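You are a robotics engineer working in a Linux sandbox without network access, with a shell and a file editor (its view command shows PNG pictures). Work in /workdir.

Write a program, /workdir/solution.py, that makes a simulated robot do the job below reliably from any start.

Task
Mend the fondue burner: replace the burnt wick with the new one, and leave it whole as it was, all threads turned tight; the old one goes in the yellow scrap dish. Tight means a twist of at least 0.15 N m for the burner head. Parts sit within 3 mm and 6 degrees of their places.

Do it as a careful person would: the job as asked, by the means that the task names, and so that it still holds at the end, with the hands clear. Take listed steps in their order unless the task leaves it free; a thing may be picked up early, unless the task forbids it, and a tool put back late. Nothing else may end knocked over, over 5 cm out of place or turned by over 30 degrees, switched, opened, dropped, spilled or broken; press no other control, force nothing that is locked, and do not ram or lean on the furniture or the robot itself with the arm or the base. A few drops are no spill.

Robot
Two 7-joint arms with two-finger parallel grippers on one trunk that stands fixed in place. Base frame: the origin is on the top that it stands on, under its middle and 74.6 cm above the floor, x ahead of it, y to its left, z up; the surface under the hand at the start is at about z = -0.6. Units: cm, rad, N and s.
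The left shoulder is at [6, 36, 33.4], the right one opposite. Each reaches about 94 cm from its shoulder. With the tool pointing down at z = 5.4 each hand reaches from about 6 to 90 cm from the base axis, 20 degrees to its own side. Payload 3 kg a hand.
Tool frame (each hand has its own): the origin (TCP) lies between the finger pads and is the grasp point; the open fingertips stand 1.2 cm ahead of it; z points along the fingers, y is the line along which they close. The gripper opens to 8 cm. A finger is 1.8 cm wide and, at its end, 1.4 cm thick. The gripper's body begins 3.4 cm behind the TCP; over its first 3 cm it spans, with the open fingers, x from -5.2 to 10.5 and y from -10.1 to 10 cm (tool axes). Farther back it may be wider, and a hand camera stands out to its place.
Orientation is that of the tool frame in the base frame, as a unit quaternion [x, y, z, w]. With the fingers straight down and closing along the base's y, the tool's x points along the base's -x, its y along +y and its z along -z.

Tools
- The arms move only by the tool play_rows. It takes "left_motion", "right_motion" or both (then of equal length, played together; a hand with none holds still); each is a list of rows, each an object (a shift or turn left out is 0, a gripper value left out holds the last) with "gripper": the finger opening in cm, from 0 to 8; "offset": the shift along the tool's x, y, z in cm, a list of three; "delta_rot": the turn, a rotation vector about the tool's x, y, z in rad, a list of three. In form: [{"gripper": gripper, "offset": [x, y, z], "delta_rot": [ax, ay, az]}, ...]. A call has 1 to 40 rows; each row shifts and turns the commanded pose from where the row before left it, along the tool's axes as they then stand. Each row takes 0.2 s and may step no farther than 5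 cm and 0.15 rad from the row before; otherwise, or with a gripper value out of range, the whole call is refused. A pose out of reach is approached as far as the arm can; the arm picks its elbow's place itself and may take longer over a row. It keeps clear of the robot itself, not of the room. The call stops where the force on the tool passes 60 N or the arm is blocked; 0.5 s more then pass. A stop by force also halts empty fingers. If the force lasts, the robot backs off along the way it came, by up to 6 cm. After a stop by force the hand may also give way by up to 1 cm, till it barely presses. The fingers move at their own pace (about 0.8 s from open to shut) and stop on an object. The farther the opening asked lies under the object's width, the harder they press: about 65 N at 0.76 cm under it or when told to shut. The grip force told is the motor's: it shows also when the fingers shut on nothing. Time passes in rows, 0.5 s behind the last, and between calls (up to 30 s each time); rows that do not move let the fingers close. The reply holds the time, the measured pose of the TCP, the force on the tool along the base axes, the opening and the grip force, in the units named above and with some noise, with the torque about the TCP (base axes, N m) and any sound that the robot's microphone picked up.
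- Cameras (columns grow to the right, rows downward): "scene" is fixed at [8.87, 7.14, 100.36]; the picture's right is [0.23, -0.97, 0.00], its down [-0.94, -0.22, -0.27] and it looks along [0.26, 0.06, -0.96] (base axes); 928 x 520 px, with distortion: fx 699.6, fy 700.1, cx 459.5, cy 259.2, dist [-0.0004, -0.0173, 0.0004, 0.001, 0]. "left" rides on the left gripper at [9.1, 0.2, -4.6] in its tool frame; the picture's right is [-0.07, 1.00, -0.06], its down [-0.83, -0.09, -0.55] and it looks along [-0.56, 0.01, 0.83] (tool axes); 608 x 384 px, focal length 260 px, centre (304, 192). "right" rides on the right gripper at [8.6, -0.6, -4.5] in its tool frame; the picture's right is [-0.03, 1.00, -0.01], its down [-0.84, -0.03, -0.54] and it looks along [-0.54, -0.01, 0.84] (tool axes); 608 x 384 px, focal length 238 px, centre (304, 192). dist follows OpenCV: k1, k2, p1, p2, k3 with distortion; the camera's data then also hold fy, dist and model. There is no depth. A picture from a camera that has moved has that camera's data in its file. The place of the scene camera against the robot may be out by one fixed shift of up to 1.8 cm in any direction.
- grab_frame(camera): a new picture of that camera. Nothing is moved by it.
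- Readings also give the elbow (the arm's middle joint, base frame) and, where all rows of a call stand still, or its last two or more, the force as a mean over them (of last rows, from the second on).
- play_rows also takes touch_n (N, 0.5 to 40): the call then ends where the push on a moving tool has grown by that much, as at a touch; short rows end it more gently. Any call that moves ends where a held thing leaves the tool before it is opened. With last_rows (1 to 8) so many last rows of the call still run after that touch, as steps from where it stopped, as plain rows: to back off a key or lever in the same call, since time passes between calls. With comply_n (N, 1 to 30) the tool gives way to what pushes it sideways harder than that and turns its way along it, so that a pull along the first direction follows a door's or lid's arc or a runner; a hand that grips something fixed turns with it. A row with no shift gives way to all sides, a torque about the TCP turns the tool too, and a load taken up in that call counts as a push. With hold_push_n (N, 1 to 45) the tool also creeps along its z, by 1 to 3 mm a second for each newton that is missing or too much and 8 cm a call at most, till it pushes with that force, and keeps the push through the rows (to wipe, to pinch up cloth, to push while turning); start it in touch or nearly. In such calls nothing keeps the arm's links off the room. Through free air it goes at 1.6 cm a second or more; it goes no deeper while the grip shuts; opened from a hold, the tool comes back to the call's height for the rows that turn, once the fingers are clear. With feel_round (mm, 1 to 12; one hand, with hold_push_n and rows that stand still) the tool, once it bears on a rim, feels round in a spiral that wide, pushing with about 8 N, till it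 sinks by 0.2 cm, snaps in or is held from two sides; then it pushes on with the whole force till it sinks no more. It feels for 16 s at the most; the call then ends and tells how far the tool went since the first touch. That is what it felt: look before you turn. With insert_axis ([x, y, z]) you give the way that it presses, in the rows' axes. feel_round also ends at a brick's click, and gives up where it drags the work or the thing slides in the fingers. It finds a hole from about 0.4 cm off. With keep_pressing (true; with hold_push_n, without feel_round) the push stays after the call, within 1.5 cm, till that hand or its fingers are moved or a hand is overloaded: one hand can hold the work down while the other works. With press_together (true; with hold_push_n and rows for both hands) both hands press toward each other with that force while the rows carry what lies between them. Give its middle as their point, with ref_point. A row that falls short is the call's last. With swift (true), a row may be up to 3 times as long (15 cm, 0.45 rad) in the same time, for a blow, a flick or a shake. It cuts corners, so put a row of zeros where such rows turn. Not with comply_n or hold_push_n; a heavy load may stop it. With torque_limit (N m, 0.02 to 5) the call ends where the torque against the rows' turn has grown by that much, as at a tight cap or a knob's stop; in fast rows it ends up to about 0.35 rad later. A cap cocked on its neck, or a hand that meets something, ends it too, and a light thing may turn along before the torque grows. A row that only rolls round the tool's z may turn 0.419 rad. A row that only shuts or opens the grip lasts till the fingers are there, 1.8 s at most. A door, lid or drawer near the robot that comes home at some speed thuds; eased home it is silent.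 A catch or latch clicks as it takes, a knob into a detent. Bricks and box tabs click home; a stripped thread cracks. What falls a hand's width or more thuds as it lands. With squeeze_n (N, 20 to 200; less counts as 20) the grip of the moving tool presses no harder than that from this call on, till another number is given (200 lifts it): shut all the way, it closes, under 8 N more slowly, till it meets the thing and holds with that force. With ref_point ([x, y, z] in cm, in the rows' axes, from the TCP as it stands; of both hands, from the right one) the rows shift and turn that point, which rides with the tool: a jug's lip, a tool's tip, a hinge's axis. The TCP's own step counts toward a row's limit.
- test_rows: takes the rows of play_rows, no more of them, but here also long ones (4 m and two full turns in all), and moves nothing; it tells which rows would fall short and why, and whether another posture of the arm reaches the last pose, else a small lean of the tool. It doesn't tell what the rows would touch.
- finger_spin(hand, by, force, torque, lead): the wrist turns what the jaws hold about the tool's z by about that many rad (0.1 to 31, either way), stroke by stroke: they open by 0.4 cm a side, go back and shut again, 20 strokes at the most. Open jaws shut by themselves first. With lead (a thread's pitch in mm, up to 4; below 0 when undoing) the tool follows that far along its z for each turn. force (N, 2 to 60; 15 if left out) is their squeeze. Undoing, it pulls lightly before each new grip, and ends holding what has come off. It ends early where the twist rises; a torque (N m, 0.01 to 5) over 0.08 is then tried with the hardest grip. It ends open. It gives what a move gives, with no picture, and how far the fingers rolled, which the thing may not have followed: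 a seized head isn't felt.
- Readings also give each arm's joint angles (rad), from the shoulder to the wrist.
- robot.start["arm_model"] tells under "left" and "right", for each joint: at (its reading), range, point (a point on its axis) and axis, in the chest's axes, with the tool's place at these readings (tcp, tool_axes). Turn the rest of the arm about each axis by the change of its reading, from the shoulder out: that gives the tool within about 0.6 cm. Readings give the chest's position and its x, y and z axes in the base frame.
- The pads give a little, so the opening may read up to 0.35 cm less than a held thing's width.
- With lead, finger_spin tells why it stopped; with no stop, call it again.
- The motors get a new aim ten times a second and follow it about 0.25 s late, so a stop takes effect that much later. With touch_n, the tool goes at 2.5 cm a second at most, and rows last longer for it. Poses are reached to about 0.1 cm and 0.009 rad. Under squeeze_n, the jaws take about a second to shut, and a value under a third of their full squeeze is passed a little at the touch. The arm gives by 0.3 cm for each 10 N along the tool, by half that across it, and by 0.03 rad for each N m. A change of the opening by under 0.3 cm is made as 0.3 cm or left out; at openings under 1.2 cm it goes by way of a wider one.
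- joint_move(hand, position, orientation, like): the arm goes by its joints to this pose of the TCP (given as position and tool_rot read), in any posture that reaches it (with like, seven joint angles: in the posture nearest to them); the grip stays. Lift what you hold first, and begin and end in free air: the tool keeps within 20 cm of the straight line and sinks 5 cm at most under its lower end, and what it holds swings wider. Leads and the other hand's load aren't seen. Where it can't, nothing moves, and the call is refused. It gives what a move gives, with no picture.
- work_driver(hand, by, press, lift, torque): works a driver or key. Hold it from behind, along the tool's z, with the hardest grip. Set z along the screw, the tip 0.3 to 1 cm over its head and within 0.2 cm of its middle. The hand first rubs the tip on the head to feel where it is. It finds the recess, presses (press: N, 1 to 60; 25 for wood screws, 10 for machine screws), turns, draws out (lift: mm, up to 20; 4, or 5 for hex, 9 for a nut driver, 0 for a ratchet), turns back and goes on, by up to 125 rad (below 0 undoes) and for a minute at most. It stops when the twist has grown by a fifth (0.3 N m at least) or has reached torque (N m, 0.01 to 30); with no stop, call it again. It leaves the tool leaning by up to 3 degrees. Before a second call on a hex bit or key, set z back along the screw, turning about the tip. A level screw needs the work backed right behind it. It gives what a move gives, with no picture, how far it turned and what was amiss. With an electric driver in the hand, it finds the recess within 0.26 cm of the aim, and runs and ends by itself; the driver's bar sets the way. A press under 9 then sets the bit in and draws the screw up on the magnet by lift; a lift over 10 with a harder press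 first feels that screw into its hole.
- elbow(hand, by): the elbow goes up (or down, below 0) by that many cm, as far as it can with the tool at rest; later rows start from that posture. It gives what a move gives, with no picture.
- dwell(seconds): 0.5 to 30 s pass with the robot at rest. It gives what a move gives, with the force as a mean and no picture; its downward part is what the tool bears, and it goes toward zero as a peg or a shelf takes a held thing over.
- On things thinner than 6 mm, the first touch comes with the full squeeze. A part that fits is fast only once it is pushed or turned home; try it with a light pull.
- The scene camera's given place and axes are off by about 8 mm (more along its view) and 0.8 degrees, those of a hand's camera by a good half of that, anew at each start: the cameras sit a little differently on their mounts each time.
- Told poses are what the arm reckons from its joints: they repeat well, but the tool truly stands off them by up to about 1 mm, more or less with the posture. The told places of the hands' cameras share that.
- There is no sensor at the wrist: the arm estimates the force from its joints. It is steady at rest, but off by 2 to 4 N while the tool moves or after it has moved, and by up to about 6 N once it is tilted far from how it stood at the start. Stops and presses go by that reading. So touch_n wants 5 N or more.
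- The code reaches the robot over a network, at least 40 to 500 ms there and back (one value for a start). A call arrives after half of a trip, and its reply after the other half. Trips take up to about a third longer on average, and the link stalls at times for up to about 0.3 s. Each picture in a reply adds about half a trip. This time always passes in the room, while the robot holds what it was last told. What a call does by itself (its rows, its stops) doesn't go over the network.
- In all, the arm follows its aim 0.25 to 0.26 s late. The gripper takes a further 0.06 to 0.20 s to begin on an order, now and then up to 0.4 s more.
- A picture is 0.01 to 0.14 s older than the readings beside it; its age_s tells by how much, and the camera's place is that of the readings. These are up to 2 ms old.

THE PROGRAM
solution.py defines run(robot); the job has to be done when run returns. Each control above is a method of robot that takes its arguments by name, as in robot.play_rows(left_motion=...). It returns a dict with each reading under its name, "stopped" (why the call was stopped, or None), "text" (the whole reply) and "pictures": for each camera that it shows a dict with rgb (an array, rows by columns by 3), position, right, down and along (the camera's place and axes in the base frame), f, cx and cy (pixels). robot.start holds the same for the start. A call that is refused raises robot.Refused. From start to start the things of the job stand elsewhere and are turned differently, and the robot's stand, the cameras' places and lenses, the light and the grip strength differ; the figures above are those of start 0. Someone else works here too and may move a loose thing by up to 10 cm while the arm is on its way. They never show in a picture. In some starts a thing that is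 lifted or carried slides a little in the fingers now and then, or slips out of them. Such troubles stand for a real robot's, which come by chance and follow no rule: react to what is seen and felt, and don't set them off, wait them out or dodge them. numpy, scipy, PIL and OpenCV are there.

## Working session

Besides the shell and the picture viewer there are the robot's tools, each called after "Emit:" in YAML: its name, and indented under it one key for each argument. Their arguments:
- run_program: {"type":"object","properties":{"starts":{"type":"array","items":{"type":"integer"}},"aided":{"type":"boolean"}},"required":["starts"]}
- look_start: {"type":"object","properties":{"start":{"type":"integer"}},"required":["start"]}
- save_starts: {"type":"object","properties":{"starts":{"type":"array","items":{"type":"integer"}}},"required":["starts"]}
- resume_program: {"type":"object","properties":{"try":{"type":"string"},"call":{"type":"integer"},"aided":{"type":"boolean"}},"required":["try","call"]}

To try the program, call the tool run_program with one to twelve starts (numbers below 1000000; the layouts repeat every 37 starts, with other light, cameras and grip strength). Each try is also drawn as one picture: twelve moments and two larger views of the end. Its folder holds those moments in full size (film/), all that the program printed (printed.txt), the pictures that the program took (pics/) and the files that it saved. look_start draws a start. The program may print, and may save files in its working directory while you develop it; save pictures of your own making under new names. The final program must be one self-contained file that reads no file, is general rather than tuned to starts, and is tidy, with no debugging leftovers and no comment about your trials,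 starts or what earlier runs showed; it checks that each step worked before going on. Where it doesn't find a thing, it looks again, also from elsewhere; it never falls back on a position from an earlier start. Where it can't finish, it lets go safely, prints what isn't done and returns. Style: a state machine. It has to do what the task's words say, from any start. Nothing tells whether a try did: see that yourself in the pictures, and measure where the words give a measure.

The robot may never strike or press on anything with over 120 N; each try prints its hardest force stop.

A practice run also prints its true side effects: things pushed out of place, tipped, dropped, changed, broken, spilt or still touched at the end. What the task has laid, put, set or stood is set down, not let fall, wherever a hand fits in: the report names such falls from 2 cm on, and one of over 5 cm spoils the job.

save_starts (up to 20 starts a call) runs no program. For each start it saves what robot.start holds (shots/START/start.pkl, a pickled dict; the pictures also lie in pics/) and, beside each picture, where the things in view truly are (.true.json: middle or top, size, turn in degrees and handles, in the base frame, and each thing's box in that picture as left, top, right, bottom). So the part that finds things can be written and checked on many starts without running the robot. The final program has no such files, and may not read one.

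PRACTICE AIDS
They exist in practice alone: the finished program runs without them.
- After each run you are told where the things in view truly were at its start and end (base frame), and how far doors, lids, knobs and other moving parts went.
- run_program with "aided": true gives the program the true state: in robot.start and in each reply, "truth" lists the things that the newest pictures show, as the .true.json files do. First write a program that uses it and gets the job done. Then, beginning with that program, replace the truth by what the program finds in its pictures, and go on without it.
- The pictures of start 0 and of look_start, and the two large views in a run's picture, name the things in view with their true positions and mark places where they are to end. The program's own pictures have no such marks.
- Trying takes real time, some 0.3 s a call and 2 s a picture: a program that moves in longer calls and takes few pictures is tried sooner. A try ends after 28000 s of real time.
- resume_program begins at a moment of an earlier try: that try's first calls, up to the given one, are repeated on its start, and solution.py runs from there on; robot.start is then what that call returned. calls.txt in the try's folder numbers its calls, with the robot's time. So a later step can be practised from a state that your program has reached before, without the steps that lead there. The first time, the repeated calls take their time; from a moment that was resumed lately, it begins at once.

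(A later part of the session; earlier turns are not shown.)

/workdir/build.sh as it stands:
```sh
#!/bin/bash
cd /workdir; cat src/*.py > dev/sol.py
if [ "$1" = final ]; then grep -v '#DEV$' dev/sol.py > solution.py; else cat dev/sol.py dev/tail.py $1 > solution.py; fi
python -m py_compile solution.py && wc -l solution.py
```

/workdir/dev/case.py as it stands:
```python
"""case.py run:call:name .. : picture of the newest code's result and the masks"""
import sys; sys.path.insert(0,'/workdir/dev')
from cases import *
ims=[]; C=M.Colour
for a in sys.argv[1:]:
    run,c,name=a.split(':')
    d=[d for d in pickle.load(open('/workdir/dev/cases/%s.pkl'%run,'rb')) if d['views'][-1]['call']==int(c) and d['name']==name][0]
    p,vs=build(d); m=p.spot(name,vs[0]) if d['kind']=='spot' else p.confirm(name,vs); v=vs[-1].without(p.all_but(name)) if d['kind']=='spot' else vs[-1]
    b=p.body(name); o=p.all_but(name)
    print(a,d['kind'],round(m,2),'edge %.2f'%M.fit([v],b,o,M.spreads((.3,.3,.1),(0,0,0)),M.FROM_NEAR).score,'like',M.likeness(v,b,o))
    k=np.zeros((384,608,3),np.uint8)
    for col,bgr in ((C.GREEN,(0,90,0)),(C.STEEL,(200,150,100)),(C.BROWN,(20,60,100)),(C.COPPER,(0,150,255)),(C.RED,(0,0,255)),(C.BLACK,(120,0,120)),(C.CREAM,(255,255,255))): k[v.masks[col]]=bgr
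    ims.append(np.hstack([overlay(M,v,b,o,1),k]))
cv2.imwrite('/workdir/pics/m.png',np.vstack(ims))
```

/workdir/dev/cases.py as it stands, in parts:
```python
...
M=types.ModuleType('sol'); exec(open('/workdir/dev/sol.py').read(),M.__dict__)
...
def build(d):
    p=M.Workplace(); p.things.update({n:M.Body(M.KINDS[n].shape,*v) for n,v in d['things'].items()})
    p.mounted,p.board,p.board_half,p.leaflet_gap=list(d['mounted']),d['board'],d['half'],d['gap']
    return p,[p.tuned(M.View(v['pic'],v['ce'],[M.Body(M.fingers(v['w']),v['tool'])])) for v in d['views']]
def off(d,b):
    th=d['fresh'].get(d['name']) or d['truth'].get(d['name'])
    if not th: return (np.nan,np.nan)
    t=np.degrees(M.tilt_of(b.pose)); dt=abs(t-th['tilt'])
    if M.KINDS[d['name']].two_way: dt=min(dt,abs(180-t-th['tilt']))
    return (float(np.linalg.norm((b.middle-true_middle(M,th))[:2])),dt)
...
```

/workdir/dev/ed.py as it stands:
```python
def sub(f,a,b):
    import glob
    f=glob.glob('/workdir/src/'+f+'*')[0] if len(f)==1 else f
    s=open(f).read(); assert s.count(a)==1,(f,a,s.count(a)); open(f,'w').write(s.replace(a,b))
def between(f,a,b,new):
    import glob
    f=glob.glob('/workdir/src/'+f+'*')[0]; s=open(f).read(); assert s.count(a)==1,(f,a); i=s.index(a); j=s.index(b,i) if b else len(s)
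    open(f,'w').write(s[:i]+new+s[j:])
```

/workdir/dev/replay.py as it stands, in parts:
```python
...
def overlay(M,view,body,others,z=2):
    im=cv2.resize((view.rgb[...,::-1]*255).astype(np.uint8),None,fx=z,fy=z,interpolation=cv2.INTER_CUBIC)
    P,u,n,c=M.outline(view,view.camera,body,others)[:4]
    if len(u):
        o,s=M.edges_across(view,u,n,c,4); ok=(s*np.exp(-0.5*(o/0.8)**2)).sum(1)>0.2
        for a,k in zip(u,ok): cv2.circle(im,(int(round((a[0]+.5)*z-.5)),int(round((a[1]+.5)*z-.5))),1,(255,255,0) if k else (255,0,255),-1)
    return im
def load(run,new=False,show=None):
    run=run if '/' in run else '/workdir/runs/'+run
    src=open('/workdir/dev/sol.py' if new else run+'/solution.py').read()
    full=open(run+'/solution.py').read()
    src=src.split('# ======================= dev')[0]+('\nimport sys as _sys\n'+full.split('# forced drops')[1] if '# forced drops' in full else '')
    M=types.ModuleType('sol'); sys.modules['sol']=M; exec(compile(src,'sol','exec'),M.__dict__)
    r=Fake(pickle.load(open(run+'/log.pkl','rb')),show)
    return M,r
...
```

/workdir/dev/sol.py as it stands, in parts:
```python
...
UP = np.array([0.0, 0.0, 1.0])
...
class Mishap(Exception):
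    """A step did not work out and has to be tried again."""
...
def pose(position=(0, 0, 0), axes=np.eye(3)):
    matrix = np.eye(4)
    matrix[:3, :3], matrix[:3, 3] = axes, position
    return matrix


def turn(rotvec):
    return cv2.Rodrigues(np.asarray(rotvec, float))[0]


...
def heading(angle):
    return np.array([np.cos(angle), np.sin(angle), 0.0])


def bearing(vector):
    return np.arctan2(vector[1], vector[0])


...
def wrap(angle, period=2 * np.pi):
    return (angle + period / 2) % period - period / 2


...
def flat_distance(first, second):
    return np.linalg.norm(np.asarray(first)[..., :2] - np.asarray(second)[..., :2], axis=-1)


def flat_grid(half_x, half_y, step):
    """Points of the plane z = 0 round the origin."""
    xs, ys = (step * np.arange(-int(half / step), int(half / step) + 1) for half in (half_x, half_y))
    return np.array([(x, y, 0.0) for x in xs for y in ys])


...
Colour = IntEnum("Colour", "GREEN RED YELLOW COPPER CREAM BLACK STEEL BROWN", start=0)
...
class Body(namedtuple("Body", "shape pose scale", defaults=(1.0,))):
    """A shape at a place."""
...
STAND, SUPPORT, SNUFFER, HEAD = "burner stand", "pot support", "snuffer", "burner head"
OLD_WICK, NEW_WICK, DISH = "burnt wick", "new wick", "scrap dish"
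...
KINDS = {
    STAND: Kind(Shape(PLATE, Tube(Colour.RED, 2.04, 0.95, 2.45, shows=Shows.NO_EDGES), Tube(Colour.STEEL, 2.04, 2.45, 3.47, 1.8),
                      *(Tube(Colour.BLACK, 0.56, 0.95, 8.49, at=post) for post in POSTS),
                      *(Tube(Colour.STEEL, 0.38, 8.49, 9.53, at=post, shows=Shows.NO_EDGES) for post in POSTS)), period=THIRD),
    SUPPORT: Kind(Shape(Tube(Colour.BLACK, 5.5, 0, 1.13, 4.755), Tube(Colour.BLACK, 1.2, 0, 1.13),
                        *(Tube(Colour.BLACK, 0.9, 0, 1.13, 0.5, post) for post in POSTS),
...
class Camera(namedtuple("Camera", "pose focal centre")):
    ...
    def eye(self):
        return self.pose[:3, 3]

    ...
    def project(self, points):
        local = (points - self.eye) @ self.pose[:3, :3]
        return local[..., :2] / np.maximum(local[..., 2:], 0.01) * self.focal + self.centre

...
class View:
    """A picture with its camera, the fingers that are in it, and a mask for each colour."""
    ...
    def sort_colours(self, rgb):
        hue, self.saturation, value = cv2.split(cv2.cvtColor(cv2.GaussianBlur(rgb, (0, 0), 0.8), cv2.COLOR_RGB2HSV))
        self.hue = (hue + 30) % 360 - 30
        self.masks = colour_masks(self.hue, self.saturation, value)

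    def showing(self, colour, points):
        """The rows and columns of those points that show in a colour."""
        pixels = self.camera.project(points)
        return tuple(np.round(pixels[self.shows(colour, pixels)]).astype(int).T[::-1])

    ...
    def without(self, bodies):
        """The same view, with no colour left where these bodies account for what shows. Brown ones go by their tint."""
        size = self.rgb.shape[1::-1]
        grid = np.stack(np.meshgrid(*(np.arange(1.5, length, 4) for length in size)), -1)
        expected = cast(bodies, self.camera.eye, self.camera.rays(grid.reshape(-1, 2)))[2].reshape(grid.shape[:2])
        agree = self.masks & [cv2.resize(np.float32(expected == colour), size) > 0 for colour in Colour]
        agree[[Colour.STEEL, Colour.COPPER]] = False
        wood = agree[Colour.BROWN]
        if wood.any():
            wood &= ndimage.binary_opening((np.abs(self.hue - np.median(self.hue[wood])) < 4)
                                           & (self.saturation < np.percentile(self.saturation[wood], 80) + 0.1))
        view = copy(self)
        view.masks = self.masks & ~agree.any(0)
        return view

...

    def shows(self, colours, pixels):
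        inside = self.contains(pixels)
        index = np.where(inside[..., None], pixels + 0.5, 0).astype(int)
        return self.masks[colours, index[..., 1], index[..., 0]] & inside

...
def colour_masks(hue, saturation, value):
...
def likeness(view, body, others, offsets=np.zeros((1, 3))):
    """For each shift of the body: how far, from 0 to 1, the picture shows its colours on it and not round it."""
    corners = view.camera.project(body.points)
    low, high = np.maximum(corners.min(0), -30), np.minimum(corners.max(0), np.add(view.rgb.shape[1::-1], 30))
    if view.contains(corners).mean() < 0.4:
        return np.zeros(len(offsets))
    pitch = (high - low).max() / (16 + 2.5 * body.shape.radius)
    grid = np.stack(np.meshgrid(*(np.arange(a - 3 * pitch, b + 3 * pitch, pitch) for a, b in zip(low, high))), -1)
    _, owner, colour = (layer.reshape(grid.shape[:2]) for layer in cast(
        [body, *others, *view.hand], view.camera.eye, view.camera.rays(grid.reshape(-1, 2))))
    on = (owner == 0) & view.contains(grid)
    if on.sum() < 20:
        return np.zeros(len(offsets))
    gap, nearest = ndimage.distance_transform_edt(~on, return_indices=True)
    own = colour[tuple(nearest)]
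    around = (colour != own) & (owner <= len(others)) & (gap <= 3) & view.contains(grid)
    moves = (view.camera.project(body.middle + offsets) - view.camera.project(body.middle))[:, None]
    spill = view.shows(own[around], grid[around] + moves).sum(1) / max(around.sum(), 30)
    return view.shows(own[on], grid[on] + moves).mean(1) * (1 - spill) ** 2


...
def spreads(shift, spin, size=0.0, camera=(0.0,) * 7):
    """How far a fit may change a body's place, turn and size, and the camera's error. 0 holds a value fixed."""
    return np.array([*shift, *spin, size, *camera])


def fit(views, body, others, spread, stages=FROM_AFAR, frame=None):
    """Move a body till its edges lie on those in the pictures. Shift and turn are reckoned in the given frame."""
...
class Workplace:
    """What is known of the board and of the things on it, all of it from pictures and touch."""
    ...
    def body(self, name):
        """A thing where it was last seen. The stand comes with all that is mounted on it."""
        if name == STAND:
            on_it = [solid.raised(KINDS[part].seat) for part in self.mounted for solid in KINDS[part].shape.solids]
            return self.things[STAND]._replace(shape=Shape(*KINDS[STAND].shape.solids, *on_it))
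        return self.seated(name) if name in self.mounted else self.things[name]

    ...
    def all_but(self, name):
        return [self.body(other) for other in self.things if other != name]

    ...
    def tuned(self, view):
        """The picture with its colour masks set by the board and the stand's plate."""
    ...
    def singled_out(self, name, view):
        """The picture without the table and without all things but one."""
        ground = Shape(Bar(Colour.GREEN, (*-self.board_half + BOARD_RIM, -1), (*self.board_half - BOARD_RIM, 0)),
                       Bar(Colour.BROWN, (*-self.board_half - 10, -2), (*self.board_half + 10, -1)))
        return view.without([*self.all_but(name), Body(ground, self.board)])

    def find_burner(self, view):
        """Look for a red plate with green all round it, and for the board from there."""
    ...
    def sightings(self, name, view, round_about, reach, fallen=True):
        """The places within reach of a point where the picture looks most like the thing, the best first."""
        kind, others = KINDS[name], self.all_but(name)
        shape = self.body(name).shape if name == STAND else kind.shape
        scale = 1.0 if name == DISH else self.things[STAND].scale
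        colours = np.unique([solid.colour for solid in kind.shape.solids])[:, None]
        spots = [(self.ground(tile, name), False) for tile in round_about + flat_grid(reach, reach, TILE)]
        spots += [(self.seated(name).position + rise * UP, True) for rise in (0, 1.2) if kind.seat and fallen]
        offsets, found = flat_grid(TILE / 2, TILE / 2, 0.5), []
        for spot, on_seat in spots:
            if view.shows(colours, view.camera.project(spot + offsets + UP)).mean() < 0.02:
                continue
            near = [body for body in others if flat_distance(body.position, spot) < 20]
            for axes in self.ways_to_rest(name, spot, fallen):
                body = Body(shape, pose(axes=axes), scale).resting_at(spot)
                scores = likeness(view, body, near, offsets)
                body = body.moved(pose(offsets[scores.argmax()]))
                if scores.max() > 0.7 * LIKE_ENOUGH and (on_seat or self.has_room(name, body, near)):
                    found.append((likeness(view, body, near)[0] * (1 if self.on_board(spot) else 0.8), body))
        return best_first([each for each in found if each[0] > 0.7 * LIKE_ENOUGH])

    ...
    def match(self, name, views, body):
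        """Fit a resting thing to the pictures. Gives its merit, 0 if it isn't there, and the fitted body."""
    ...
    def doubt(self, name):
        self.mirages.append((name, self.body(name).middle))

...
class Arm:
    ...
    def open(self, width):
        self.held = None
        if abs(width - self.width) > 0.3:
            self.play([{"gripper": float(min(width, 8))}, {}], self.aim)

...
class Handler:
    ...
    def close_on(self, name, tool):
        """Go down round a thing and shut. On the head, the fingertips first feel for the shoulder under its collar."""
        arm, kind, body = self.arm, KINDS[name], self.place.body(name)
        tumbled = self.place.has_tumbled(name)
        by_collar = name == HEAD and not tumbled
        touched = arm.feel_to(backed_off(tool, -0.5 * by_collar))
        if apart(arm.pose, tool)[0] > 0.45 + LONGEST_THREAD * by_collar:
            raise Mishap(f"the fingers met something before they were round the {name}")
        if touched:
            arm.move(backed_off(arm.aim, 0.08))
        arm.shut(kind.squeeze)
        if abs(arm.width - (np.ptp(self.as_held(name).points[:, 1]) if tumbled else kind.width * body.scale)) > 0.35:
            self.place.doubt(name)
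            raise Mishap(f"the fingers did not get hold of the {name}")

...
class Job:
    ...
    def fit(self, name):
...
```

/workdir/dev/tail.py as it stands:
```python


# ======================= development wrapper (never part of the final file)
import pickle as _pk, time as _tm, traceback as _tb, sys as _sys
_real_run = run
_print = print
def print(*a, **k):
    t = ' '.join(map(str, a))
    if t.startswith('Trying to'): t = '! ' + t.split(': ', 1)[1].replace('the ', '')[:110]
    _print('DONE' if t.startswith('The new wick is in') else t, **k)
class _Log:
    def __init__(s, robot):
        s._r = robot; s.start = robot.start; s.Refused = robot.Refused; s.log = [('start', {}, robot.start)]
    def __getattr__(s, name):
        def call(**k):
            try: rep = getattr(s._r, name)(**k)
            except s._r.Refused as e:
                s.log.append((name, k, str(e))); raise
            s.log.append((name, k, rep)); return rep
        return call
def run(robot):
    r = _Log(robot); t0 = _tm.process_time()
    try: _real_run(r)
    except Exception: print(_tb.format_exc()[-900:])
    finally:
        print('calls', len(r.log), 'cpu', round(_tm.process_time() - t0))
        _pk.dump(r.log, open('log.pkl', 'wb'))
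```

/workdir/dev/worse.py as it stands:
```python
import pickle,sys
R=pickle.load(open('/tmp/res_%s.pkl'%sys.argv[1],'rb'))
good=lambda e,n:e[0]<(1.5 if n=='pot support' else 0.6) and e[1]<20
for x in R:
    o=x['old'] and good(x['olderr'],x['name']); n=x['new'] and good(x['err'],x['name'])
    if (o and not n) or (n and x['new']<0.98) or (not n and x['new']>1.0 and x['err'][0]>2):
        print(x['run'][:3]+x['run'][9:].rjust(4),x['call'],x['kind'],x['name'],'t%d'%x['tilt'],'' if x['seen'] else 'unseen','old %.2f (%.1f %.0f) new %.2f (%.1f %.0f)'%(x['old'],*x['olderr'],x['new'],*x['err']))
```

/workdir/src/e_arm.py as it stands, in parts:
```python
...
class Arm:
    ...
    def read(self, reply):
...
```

Emit:
save_starts:
  starts: [5000,5001,5002,5003,5004,5005,5006,5007,5008,5009,5010,5011,5012,5013,5014,5015,5016,5017,5018,5019]

```text
shots/5000: start.pkl, pics/000_scene.true.json, pics/000_right.true.json, pics/000_left.true.json
shots/5001: start.pkl, pics/000_scene.true.json, pics/000_right.true.json, pics/000_left.true.json
shots/5002: start.pkl, pics/000_scene.true.json, pics/000_right.true.json, pics/000_left.true.json
shots/5003: start.pkl, pics/000_scene.true.json, pics/000_right.true.json, pics/000_left.true.json
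shots/5004: start.pkl, pics/000_scene.true.json, pics/000_right.true.json, pics/000_left.true.json
shots/5005: start.pkl, pics/000_scene.true.json, pics/000_right.true.json, pics/000_left.true.json
shots/5006: start.pkl, pics/000_scene.true.json, pics/000_right.true.json, pics/000_left.true.json
shots/5007: start.pkl, pics/000_scene.true.json, pics/000_right.true.json, pics/000_left.true.json
shots/5008: start.pkl, pics/000_scene.true.json, pics/000_right.true.json, pics/000_left.true.json
shots/5009: start.pkl, pics/000_scene.true.json, pics/000_right.true.json, pics/000_left.true.json
shots/5010: start.pkl, pics/000_scene.true.json, pics/000_right.true.json, pics/000_left.true.json
shots/5011: start.pkl, pics/000_scene.true.json, pics/000_right.true.json, pics/000_left.true.json
shots/5012: start.pkl, pics/000_scene.true.json, pics/000_right.true.json, pics/000_left.true.json
shots/5013: start.pkl, pics/000_scene.true.json, pics/000_right.true.json, pics/000_left.true.json
shots/5014: start.pkl, pics/000_scene.true.json, pics/000_right.true.json, pics/000_left.true.json
shots/5015: start.pkl, pics/000_scene.true.json, pics/000_right.true.json, pics/000_left.true.json
shots/5016: start.pkl, pics/000_scene.true.json, pics/000_right.true.json, pics/000_left.true.json
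shots/5017: start.pkl, pics/000_scene.true.json, pics/000_right.true.json, pics/000_left.true.json
shots/5018: start.pkl, pics/000_scene.true.json, pics/000_right.true.json, pics/000_left.true.json
shots/5019: start.pkl, pics/000_scene.true.json, pics/000_right.true.json, pics/000_left.true.json
```

View /workdir/pics/m.png

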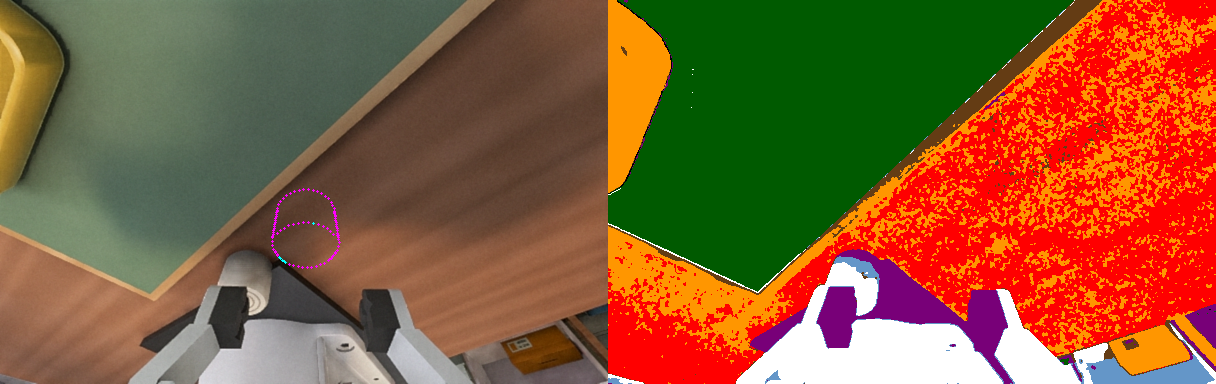

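```bash
cd /workdir && cat > dev/t_scene.py <<'E'
import os; os.environ['OMP_NUM_THREADS']=os.environ['OPENBLAS_NUM_THREADS']='1'
import sys; sys.path.insert(0,'/workdir/dev')
from sol import *
import pickle,json,time
from multiprocessing import Pool
def true_pose(th):
    y=np.radians(th['yaw']+90); c=np.array(th['centre'],float); c[2]=th['foot_top_z'][0]
    if th['name']=='pot support': c-=1.1*heading(y)
    return pose(c,turn(y*UP))
def one(s):
    st=pickle.load(open(f'/workdir/shots/{s}/start.pkl','rb')); T={}
    for c in ('scene','left','right'):
        for t in json.load(open(f'/workdir/shots/{s}/pics/000_{c}.true.json'))['things']: T[t['name']]=t
    v=View(st['pictures']['scene']); w=Workplace()
    if not w.find_burner(v): return s,'no burner',None
    h=T.get('burner head') or T.get('snuffer') or T.get('pot support'); M=true_pose(h) if h else np.eye(4)
    e=flat_distance(M[:3,3],w.things[STAND].position); y=wrap(bearing(w.board[:3,0])-bearing(M[:3,0]))
    out='stand %.1f yaw %.2f half %s'%(e,y,np.round(w.board_half,1)); bad=e>4 or abs(y)>0.25
    v=w.tuned(v); hues=[np.median(v.hue[v.showing(Colour.RED,w.things[STAND].position+flat_grid(6,6,.5))])]
    for n in (DISH,NEW_WICK):
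        u=w.singled_out(n,v); c=w.sightings(n,u,w.board[:3,3],45,fallen=False)
        if c:
            e=flat_distance(c[0].position,T[n]['centre']) if n in T else -1
            out+=' | %s err %.1f like %.2f'%(n[-4:],e,likeness(u,c[0],w.all_but(n))[0]); bad|=e>4.5
            w.things[n]=c[0]
            if n==DISH: hues.append(np.median(v.hue[v.showing(Colour.YELLOW,c[0].position+flat_grid(4,4,.5))]) if 0<e<4.5 else np.nan)
        else: out+=' | none'; bad=True
    return s,out if bad else None,hues
if __name__=='__main__':
    R=Pool(2).map(one,sorted(map(int,sys.argv[1:] or os.listdir('/workdir/shots'))),1)
    for s,o,h in R:
        if o: print(s,o)
    print(len(R),'plate',np.sort([h[0] for _,_,h in R if h]).round()[[0,1,2,-4,-3,-2,-1]],'dish',np.sort([h[1] for _,_,h in R if h and len(h)>1 and h[1]==h[1]]).round()[[0,1,2,-3,-2,-1]])
E
time python dev/t_scene.py
```

```text
26 stand 3.8 yaw 0.01 half [12.8 30.2] | dish err 4.3 like 0.70 | wick err 44.3 like 0.44
28 stand 4.4 yaw -0.01 half [13.4 33.7] | dish err 4.0 like 0.82 | wick err 3.6 like 0.84
29 stand 3.0 yaw -0.01 half [14.  27.6] | dish err 4.9 like 0.76 | wick err 41.4 like 0.33
32 stand 4.1 yaw 0.01 half [13.4 31.6] | dish err 3.6 like 0.89 | wick err 29.2 like 0.27
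41 stand 0.8 yaw 0.00 half [13.8 33.2] | dish err 0.4 like 0.75 | wick err 29.5 like 0.41
53 no burner
60 plate [-8. -6. -4. 10. 11. 11. 12.] dish [35. 36. 37. 46. 47. 47.]
real	1m54.944s
user	3m40.581s
sys	0m0.985s
```

```bash
cd /workdir && python - <<'E'
import re
s=open('dev/cases.py').read()
s=s.replace("    if not th: return (np.nan,np.nan)","    if not th: return (float(M.flat_distance(b.position,d['oldpose'][0][:3,3])),0.) if d['old']>1 else (0.,0.)")
open('dev/cases.py','w').write(s)
E
timeout 575 python dev/cases.py c "(run[:3]=='037' or views[-1]['call']%3==0 or (name not in ('burner stand','scrap dish') and run not in ('036_start101','036_start1')))" && python dev/worse.py c
```

```text
(no output)
```

```bash
cd /workdir && python dev/cases.py c "(run[:3]=='037' or views[-1]['call']%3==0 or (name not in ('burner stand','scrap dish') and run not in ('036_start101','036_start1')))" > /tmp/c.txt && python dev/worse.py c >> /tmp/c.txt; cat /tmp/c.txt
```

```text
Still running in the background as job /tmp/bash_jobs.1000/8f8e443d1ff0 (pid 10056).
```

```bash
cat /tmp/c.txt
```

```text
spot burner stand 215 old ok/wrong 207 0 new ok 215 [1.21 1.21 1.22 1.23] med 1.40 wrong [] cpu 3
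spot pot support 53 old ok/wrong 38 2 new ok 48 [0.8  0.82 1.05 1.1 ] med 1.32 wrong [] cpu 25
spot snuffer 76 old ok/wrong 50 24 new ok 58 [0.79 0.81 0.83 0.92] med 1.24 wrong [1.1  0.93 0.91 0.9  0.88 0.87 0.87] cpu 10
spot burner head 130 old ok/wrong 51 26 new ok 109 [0.95 0.98 1.04 1.06] med 1.27 wrong [1.08 0.9  0.84 0.66 0.6 ] cpu 7
spot burnt wick 65 old ok/wrong 64 1 new ok 65 [1.06 1.14 1.15 1.22] med 1.37 wrong [] cpu 3
spot new wick 106 old ok/wrong 88 9 new ok 85 [0.93 0.99 0.99 1.07] med 1.36 wrong [1.45 1.35 1.33 1.27 1.17 1.05 1.03] cpu 4
spot scrap dish 97 old ok/wrong 96 0 new ok 97 [1.12 1.14 1.14 1.14] med 1.23 wrong [] cpu 2
confirm burner stand 147 old ok/wrong 143 0 new ok 147 [1.16 1.22 1.23 1.24] med 1.38 wrong [] cpu 2
confirm pot support 59 old ok/wrong 58 0 new ok 58 [1.11 1.12 1.19 1.19] med 1.31 wrong [] cpu 5
confirm snuffer 60 old ok/wrong 59 0 new ok 60 [0.9  0.98 1.01 1.09] med 1.26 wrong [] cpu 5
confirm burner head 73 old ok/wrong 66 0 new ok 68 [1.06 1.06 1.11 1.12] med 1.32 wrong [] cpu 7
confirm burnt wick 9 old ok/wrong 9 0 new ok 8 [0.98 1.18 1.27 1.31] med 1.35 wrong [] cpu 2
confirm new wick 81 old ok/wrong 74 1 new ok 73 [0.97 0.98 1.08 1.11] med 1.29 wrong [] cpu 2
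029  17 343 spot new wick t0  old 1.00 (0.0 0) new 0.00 (3.0 0)
030  12 230 confirm new wick t0  old 1.00 (0.1 0) new 0.98 (0.1 19)
030  41 274 confirm new wick t0  old 1.00 (0.1 0) new 0.97 (0.1 0)
030  54 27 spot new wick t0  old 0.00 (27.7 0) new 0.93 (0.6 0)
031  11 186 spot pot support t40  old 0.00 (6.2 40) new 0.82 (1.0 1)
031   5 67 spot pot support t7  old 1.00 (0.3 1) new 0.80 (0.2 2)
031  57 309 spot new wick t90  old 1.00 (0.2 0) new 1.01 (18.3 75)
031   6 403 confirm new wick t0  old 1.00 (0.1 0) new 0.00 (0.1 0)
036   1 285 spot burner head t29  old 1.00 (15.7 29) new 0.98 (0.2 1)
036   1 795 spot burner head t29  old 1.08 (13.8 12) new 0.95 (0.2 1)
036 101 918 spot snuffer t126  old 0.92 (23.2 26) new 0.95 (0.1 3)
036 101 1062 spot snuffer t126  old 0.84 (0.1 11) new 1.10 (0.8 6)
036 101 1068 spot snuffer t126  old 1.17 (15.1 36) new 0.96 (0.1 3)
036  11 315 spot new wick t90  old 1.33 (0.0 0) new 1.17 (0.3 76)
036  57 300 spot new wick t90  old 1.34 (0.1 0) new 1.05 (14.0 74)
036   7 253 confirm burnt wick t90  old 1.37 (0.0 0) new 0.00 (0.1 0)
037 108 30 spot new wick t0 unseen old 1.38 (0.0 0) new 1.35 (0.7 0)
037 112 404 spot snuffer t0 unseen old 0.86 (0.0 0) new 0.79 (0.0 0)
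037 112 416 confirm snuffer t0 unseen old 0.00 (0.0 0) new 0.90 (0.0 0)
037 112 441 spot snuffer t0 unseen old 0.57 (0.0 0) new 0.00 (0.0 0)
037 112 447 spot snuffer t0 unseen old 0.83 (0.0 0) new 0.81 (0.0 0)
037 112 457 spot snuffer t0 unseen old 0.82 (0.0 0) new 0.83 (0.0 0)
037 112 468 spot snuffer t0 unseen old 0.81 (0.0 0) new 0.00 (0.0 0)
037 112 471 spot snuffer t0 unseen old 0.78 (0.0 0) new 0.00 (0.0 0)
037 112 474 spot snuffer t0 unseen old 0.80 (0.0 0) new 0.00 (0.0 0)
037 112 478 spot snuffer t0 unseen old 0.64 (0.0 0) new 0.92 (0.0 0)
```

```bash
cd /workdir && sed -i "s/v=vs\[-1\].without(p.all_but(name)) if d\['kind'\]=='spot' else vs\[-1\]/v=p.singled_out(name,vs[-1])/" dev/case.py && python dev/case.py "029_start17:343:new wick" "031_start6:403:new wick" "036_start7:253:burnt wick" "030_start12:230:new wick"
```

```text
029_start17:343:new wick spot 0 edge 0.03 like [0.05]
031_start6:403:new wick confirm 0 edge 0.48 like [0.15]
036_start7:253:burnt wick confirm 0 edge 0.54 like [0.56]
030_start12:230:new wick confirm 0.98 edge 0.76 like [0.66]
```

View /workdir/pics/m.png

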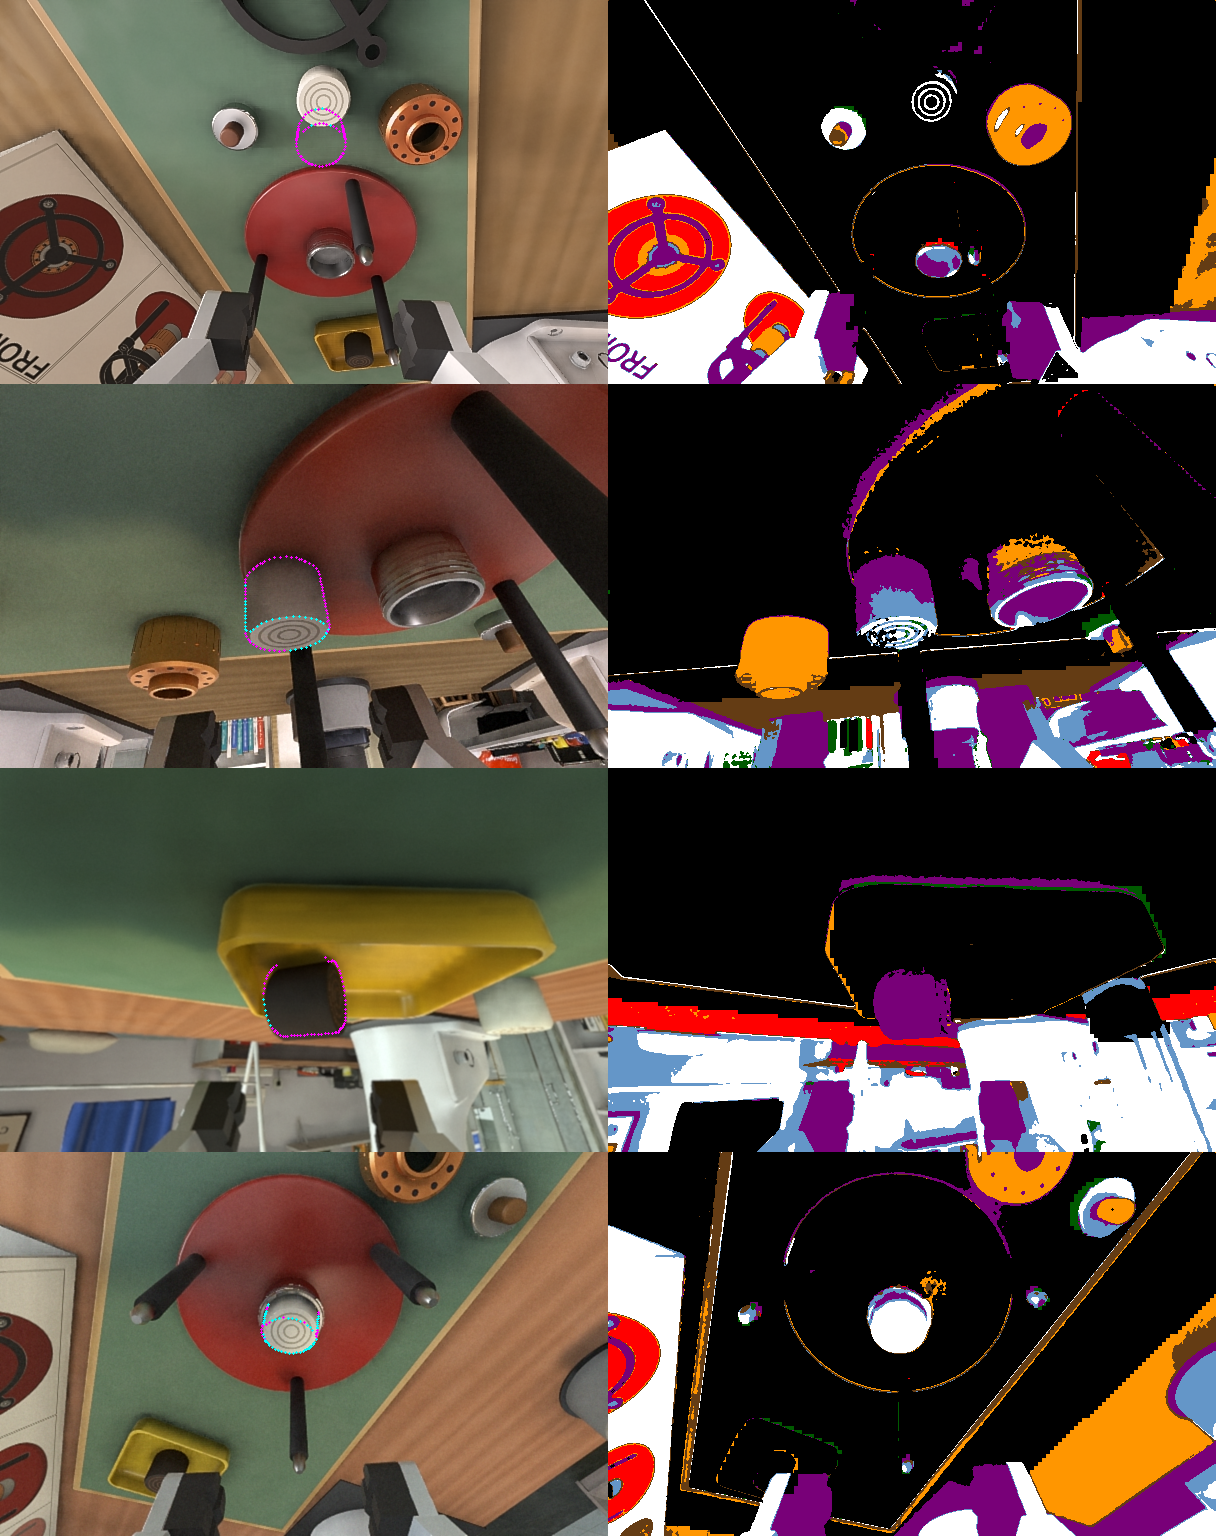

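```bash
cd /workdir && python - <<'E'
import sys; sys.path.insert(0,'/workdir/dev')
from ed import *
sub('c','agree[[Colour.STEEL, Colour.COPPER]] = False','agree[[Colour.GREEN, Colour.STEEL, Colour.COPPER]] = False  # these masks take in too much else')
E
./build.sh; python dev/case.py "029_start17:343:new wick" "031_start6:403:new wick" "036_start7:253:burnt wick" "030_start12:230:new wick" "030_start41:274:new wick" "036_start57:300:new wick"; timeout 500 python dev/cases.py d "'wick' in name" && python dev/worse.py d
```

```text
1818 solution.py
029_start17:343:new wick spot 1.41 edge 0.97 like [0.88]
031_start6:403:new wick confirm 0 edge 0.49 like [0.19]
036_start7:253:burnt wick confirm 0 edge 0.54 like [0.56]
030_start12:230:new wick confirm 0.98 edge 0.76 like [0.66]
030_start41:274:new wick confirm 0.97 edge 0.86 like [0.63]
036_start57:300:new wick spot 1.27 edge 0.96 like [0.74]
spot burnt wick 67 old ok/wrong 66 1 new ok 67 [1.06 1.14 1.15 1.22] med 1.37 wrong [] cpu 3
spot new wick 110 old ok/wrong 92 9 new ok 93 [0.93 0.99 0.99 1.06] med 1.37 wrong [1.45 1.34 1.33 1.27 1.16 1.03 1.01] cpu 4
confirm burnt wick 10 old ok/wrong 10 0 new ok 9 [0.98 1.18 1.27 1.31] med 1.38 wrong [] cpu 2
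confirm new wick 83 old ok/wrong 76 1 new ok 75 [0.97 0.98 1.08 1.11] med 1.33 wrong [] cpu 2
030  12 230 confirm new wick t0  old 1.00 (0.1 0) new 0.98 (0.1 19)
030  41 274 confirm new wick t0  old 1.00 (0.1 0) new 0.97 (0.1 0)
030  54 27 spot new wick t0  old 0.00 (27.7 0) new 0.93 (0.6 0)
031  57 309 spot new wick t90  old 1.00 (0.2 0) new 1.01 (18.3 75)
031   6 403 confirm new wick t0  old 1.00 (0.1 0) new 0.00 (0.1 0)
036  11 315 spot new wick t90  old 1.33 (0.0 0) new 1.16 (0.3 76)
036   7 253 confirm burnt wick t90  old 1.37 (0.0 0) new 0.00 (0.1 0)
037 108 30 spot new wick t0 unseen old 1.38 (0.0 0) new 1.34 (0.7 0)
```

```bash
cd /workdir && cat > /tmp/t4.py <<'E'
import sys; sys.path.insert(0,'/workdir/dev')
from cases import *
ims=[]; C=M.Colour
for a in sys.argv[1:]:
    run,c,name=a.split(':')
    d=[d for d in pickle.load(open('/workdir/dev/cases/%s.pkl'%run,'rb')) if d['views'][-1]['call']==int(c) and d['name']==name][0]
    p,vs=build(d); b=M.Body(M.KINDS[name].shape,*d['oldpose']); o=p.all_but(name); row=[]
    for tag,V in (('plain',vs),('single',[p.singled_out(name,v) for v in vs])):
        m,bb=p.match(name,V,p.body(name))
        print(a,tag,'%.2f'%m,np.round(off(d,bb),1),[('%.2f %.2f'%(M.fit([v],b,o,M.spreads((.01,.01,.01),(0,0,0)),M.FROM_NEAR).score,M.likeness(v,b,o)[0])) for v in V])
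    for v in V:
        u=v.camera.project(b.middle).astype(int).clip(64,(544,320)); s=np.s_[u[1]-64:u[1]+64,u[0]-64:u[0]+64]
        row+=[overlay(M,v,b,o,2)[2*u[1]-128:2*u[1]+128,2*u[0]-128:2*u[0]+128],cv2.resize(np.repeat(v.masks[M.KINDS[name].shape.solids[0].colour][s][...,None],3,2).astype(np.uint8)*255,(256,256))]
    ims.append(np.hstack(row))
cv2.imwrite('/workdir/pics/m.png',np.vstack(ims))
E
python /tmp/t4.py "031_start6:403:new wick" "036_start7:253:burnt wick" "030_start12:230:new wick" "030_start41:274:new wick"
```

```text
031_start6:403:new wick plain 1.18 [0.1 0. ] ['1.00 0.73', '0.81 0.17']
031_start6:403:new wick single 0.00 [0.1 0. ] ['0.73 0.73', '0.49 0.17']
036_start7:253:burnt wick plain 1.37 [0. 0.] ['0.94 0.87', '0.99 0.70']
036_start7:253:burnt wick single 0.00 [0. 0.] ['0.63 0.85', '0.53 0.61']
030_start12:230:new wick plain 1.14 [0.1 0. ] ['0.76 0.79', '0.93 0.69']
030_start12:230:new wick single 0.82 [ 0.3 14.2] ['0.76 0.79', '0.93 0.69']
030_start41:274:new wick plain 1.07 [0.1 0. ] ['0.81 0.40', '0.84 0.64']
030_start41:274:new wick single 0.97 [0.1 0. ] ['0.64 0.40', '0.81 0.64']
```

View /workdir/pics/m.png

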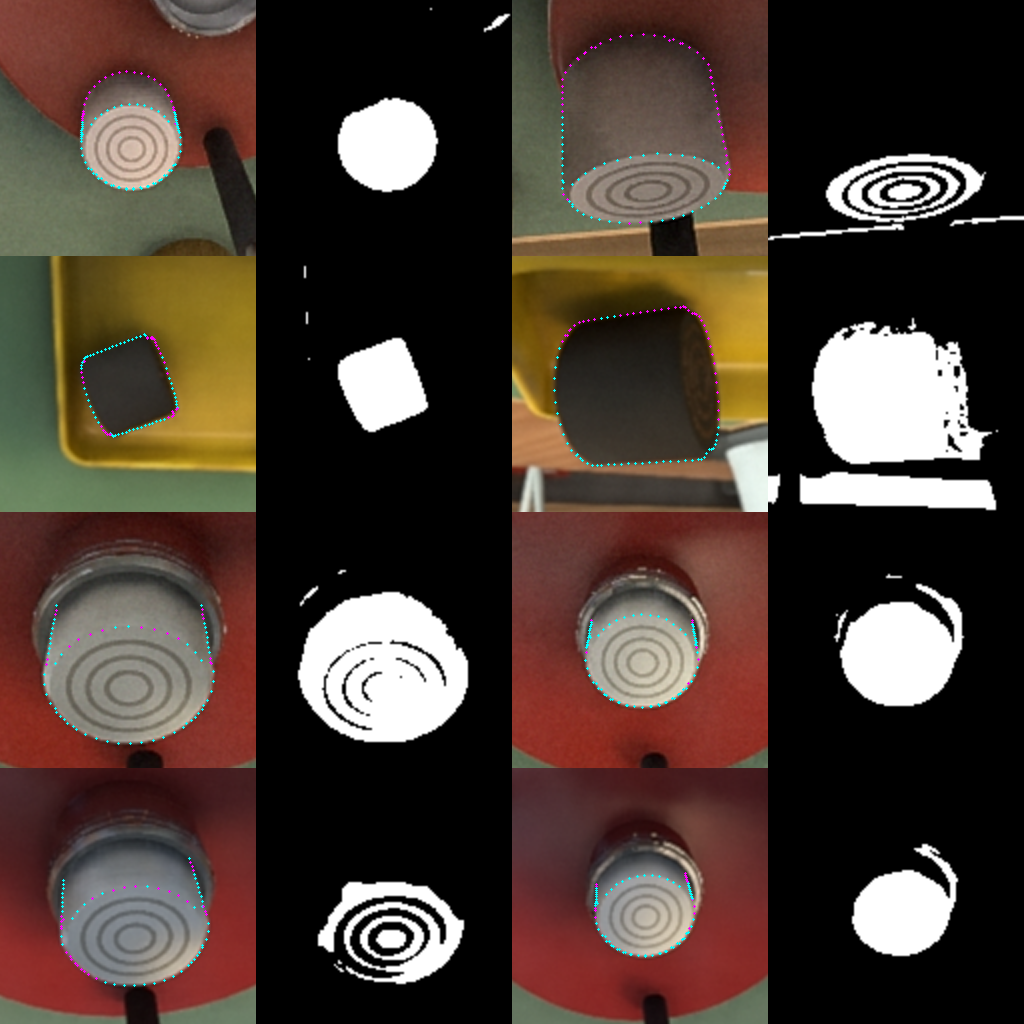

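```bash
cd /workdir && python - <<'E'
import sys; sys.path.insert(0,'/workdir/dev')
from ed import *
sub('c','self.masks = colour_masks(self.hue, self.saturation, value)','self.masks = self.leftover = colour_masks(self.hue, self.saturation, value)')
sub('c','view.masks = self.masks & ~agree.any(0)','view.leftover = self.masks & ~agree.any(0)')
sub('c','"""The same view, with no colour left where these bodies account for what shows. Brown ones go by their tint."""','"""The same view, with only that left over which these bodies do not account for. Wood goes by its tint."""')
sub('c','def shows(self, colours, pixels):','def shows(self, colours, pixels, leftover=False):')
sub('c','return self.masks[colours, index','return (self.leftover if leftover else self.masks)[colours, index')
sub('c','grid[around] + moves)','grid[around] + moves, leftover=True)')
sub('c','grid[on] + moves)','grid[on] + moves, leftover=True)')
sub('d','view.camera.project(spot + offsets + UP))','view.camera.project(spot + offsets + UP), leftover=True)')
E
./build.sh; python dev/cases.py c "(views[-1]['call']%3==0 or (name not in ('burner stand','scrap dish') and run not in ('036_start101','036_start1','037_start109')))" > /tmp/c.txt && python dev/worse.py c >> /tmp/c.txt; cat /tmp/c.txt
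```

```text
1818 solution.py
Still running in the background as job /tmp/bash_jobs.1000/d31f4ba350ff (pid 10402).
```

```bash
cat /tmp/c.txt | grep -v "037 112"
```

```text
spot burner stand 128 old ok/wrong 127 0 new ok 128 [1.2  1.21 1.25 1.27] med 1.40 wrong [] cpu 4
spot pot support 53 old ok/wrong 38 2 new ok 48 [0.77 1.02 1.08 1.16] med 1.33 wrong [] cpu 21
spot snuffer 76 old ok/wrong 50 24 new ok 58 [0.81 0.83 0.92 0.94] med 1.24 wrong [1.08 0.93 0.92 0.91 0.9  0.88 0.87] cpu 10
spot burner head 98 old ok/wrong 45 26 new ok 78 [0.93 0.95 0.96 1.04] med 1.34 wrong [1.09 0.84 0.7  0.67] cpu 7
spot burnt wick 65 old ok/wrong 64 1 new ok 65 [1.16 1.18 1.31 1.32] med 1.43 wrong [] cpu 3
spot new wick 106 old ok/wrong 88 9 new ok 88 [0.93 0.99 0.99 1.1 ] med 1.38 wrong [1.45 1.33 1.27 1.18 1.16 1.1  1.07] cpu 4
spot scrap dish 80 old ok/wrong 79 0 new ok 80 [1.12 1.14 1.14 1.14] med 1.23 wrong [] cpu 2
confirm burner stand 98 old ok/wrong 95 0 new ok 98 [1.16 1.25 1.27 1.27] med 1.38 wrong [] cpu 2
confirm pot support 59 old ok/wrong 58 0 new ok 58 [1.12 1.14 1.21 1.24] med 1.35 wrong [] cpu 5
confirm snuffer 60 old ok/wrong 59 0 new ok 60 [0.9  1.01 1.09 1.1 ] med 1.28 wrong [] cpu 5
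confirm burner head 71 old ok/wrong 66 0 new ok 66 [1.24 1.24 1.25 1.26] med 1.35 wrong [] cpu 7
confirm burnt wick 9 old ok/wrong 9 0 new ok 9 [1.2  1.24 1.3  1.35] med 1.36 wrong [] cpu 2
confirm new wick 81 old ok/wrong 74 1 new ok 74 [1.1  1.1  1.12 1.13] med 1.32 wrong [] cpu 2
030  54 27 spot new wick t0  old 0.00 (27.7 0) new 0.93 (0.6 0)
031   5 67 spot pot support t7  old 1.00 (0.3 1) new 0.77 (0.5 9)
031  57 278 spot new wick t90  old 1.00 (18.0 74) new 1.10 (17.9 78)
031  57 287 spot new wick t90  old 1.00 (18.5 78) new 1.16 (18.5 77)
031  57 301 spot new wick t90  old 1.00 (17.5 71) new 1.07 (17.5 86)
031  57 309 spot new wick t90  old 1.00 (0.2 0) new 1.05 (18.5 90)
036   1 285 spot burner head t29  old 1.00 (15.7 29) new 0.96 (0.1 2)
036   1 438 spot burner head t29  old 0.77 (31.1 46) new 0.93 (0.6 9)
036   1 795 spot burner head t29  old 1.08 (13.8 12) new 0.95 (0.2 1)
036 101 918 spot snuffer t126  old 0.92 (23.2 26) new 0.94 (0.1 3)
036 101 1062 spot snuffer t126  old 0.84 (0.1 11) new 1.08 (0.8 5)
036 101 1068 spot snuffer t126  old 1.17 (15.1 36) new 0.98 (0.1 3)
036  11 315 spot new wick t90  old 1.33 (0.0 0) new 1.18 (0.3 76)
```

```bash
cd /workdir && sed -i 's/k\[v.masks\[col\]\]/k[v.leftover[col]]/' dev/case.py && python dev/case.py "031_start5:67:pot support"
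```

```text
031_start5:67:pot support spot 0.77 edge 0.71 like [0.53]
```

View /workdir/pics/m.png

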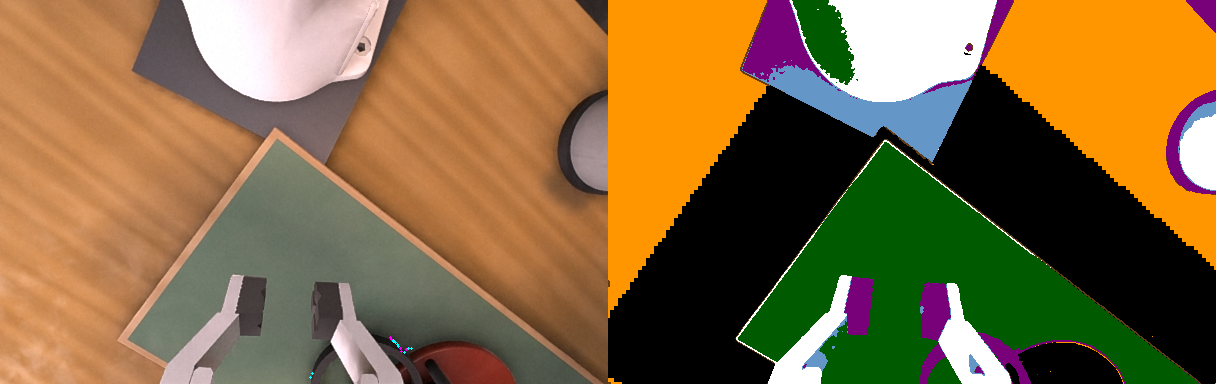

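```bash
cd /workdir && python - <<'E'
import sys; sys.path.insert(0,'/workdir/dev')
from ed import *
sub('d','(*-self.board_half - 10, -2), (*self.board_half + 10, -1)','(*-self.board_half - 17, -2), (*self.board_half + 12, -1)')
sub('f','''            raise Mishap(f"the fingers met something''','''            self.place.doubt(name)
            raise Mishap(f"the fingers met something''')
E
./build.sh; cp -r src dev/src_v4
```

```text
1819 solution.py
```

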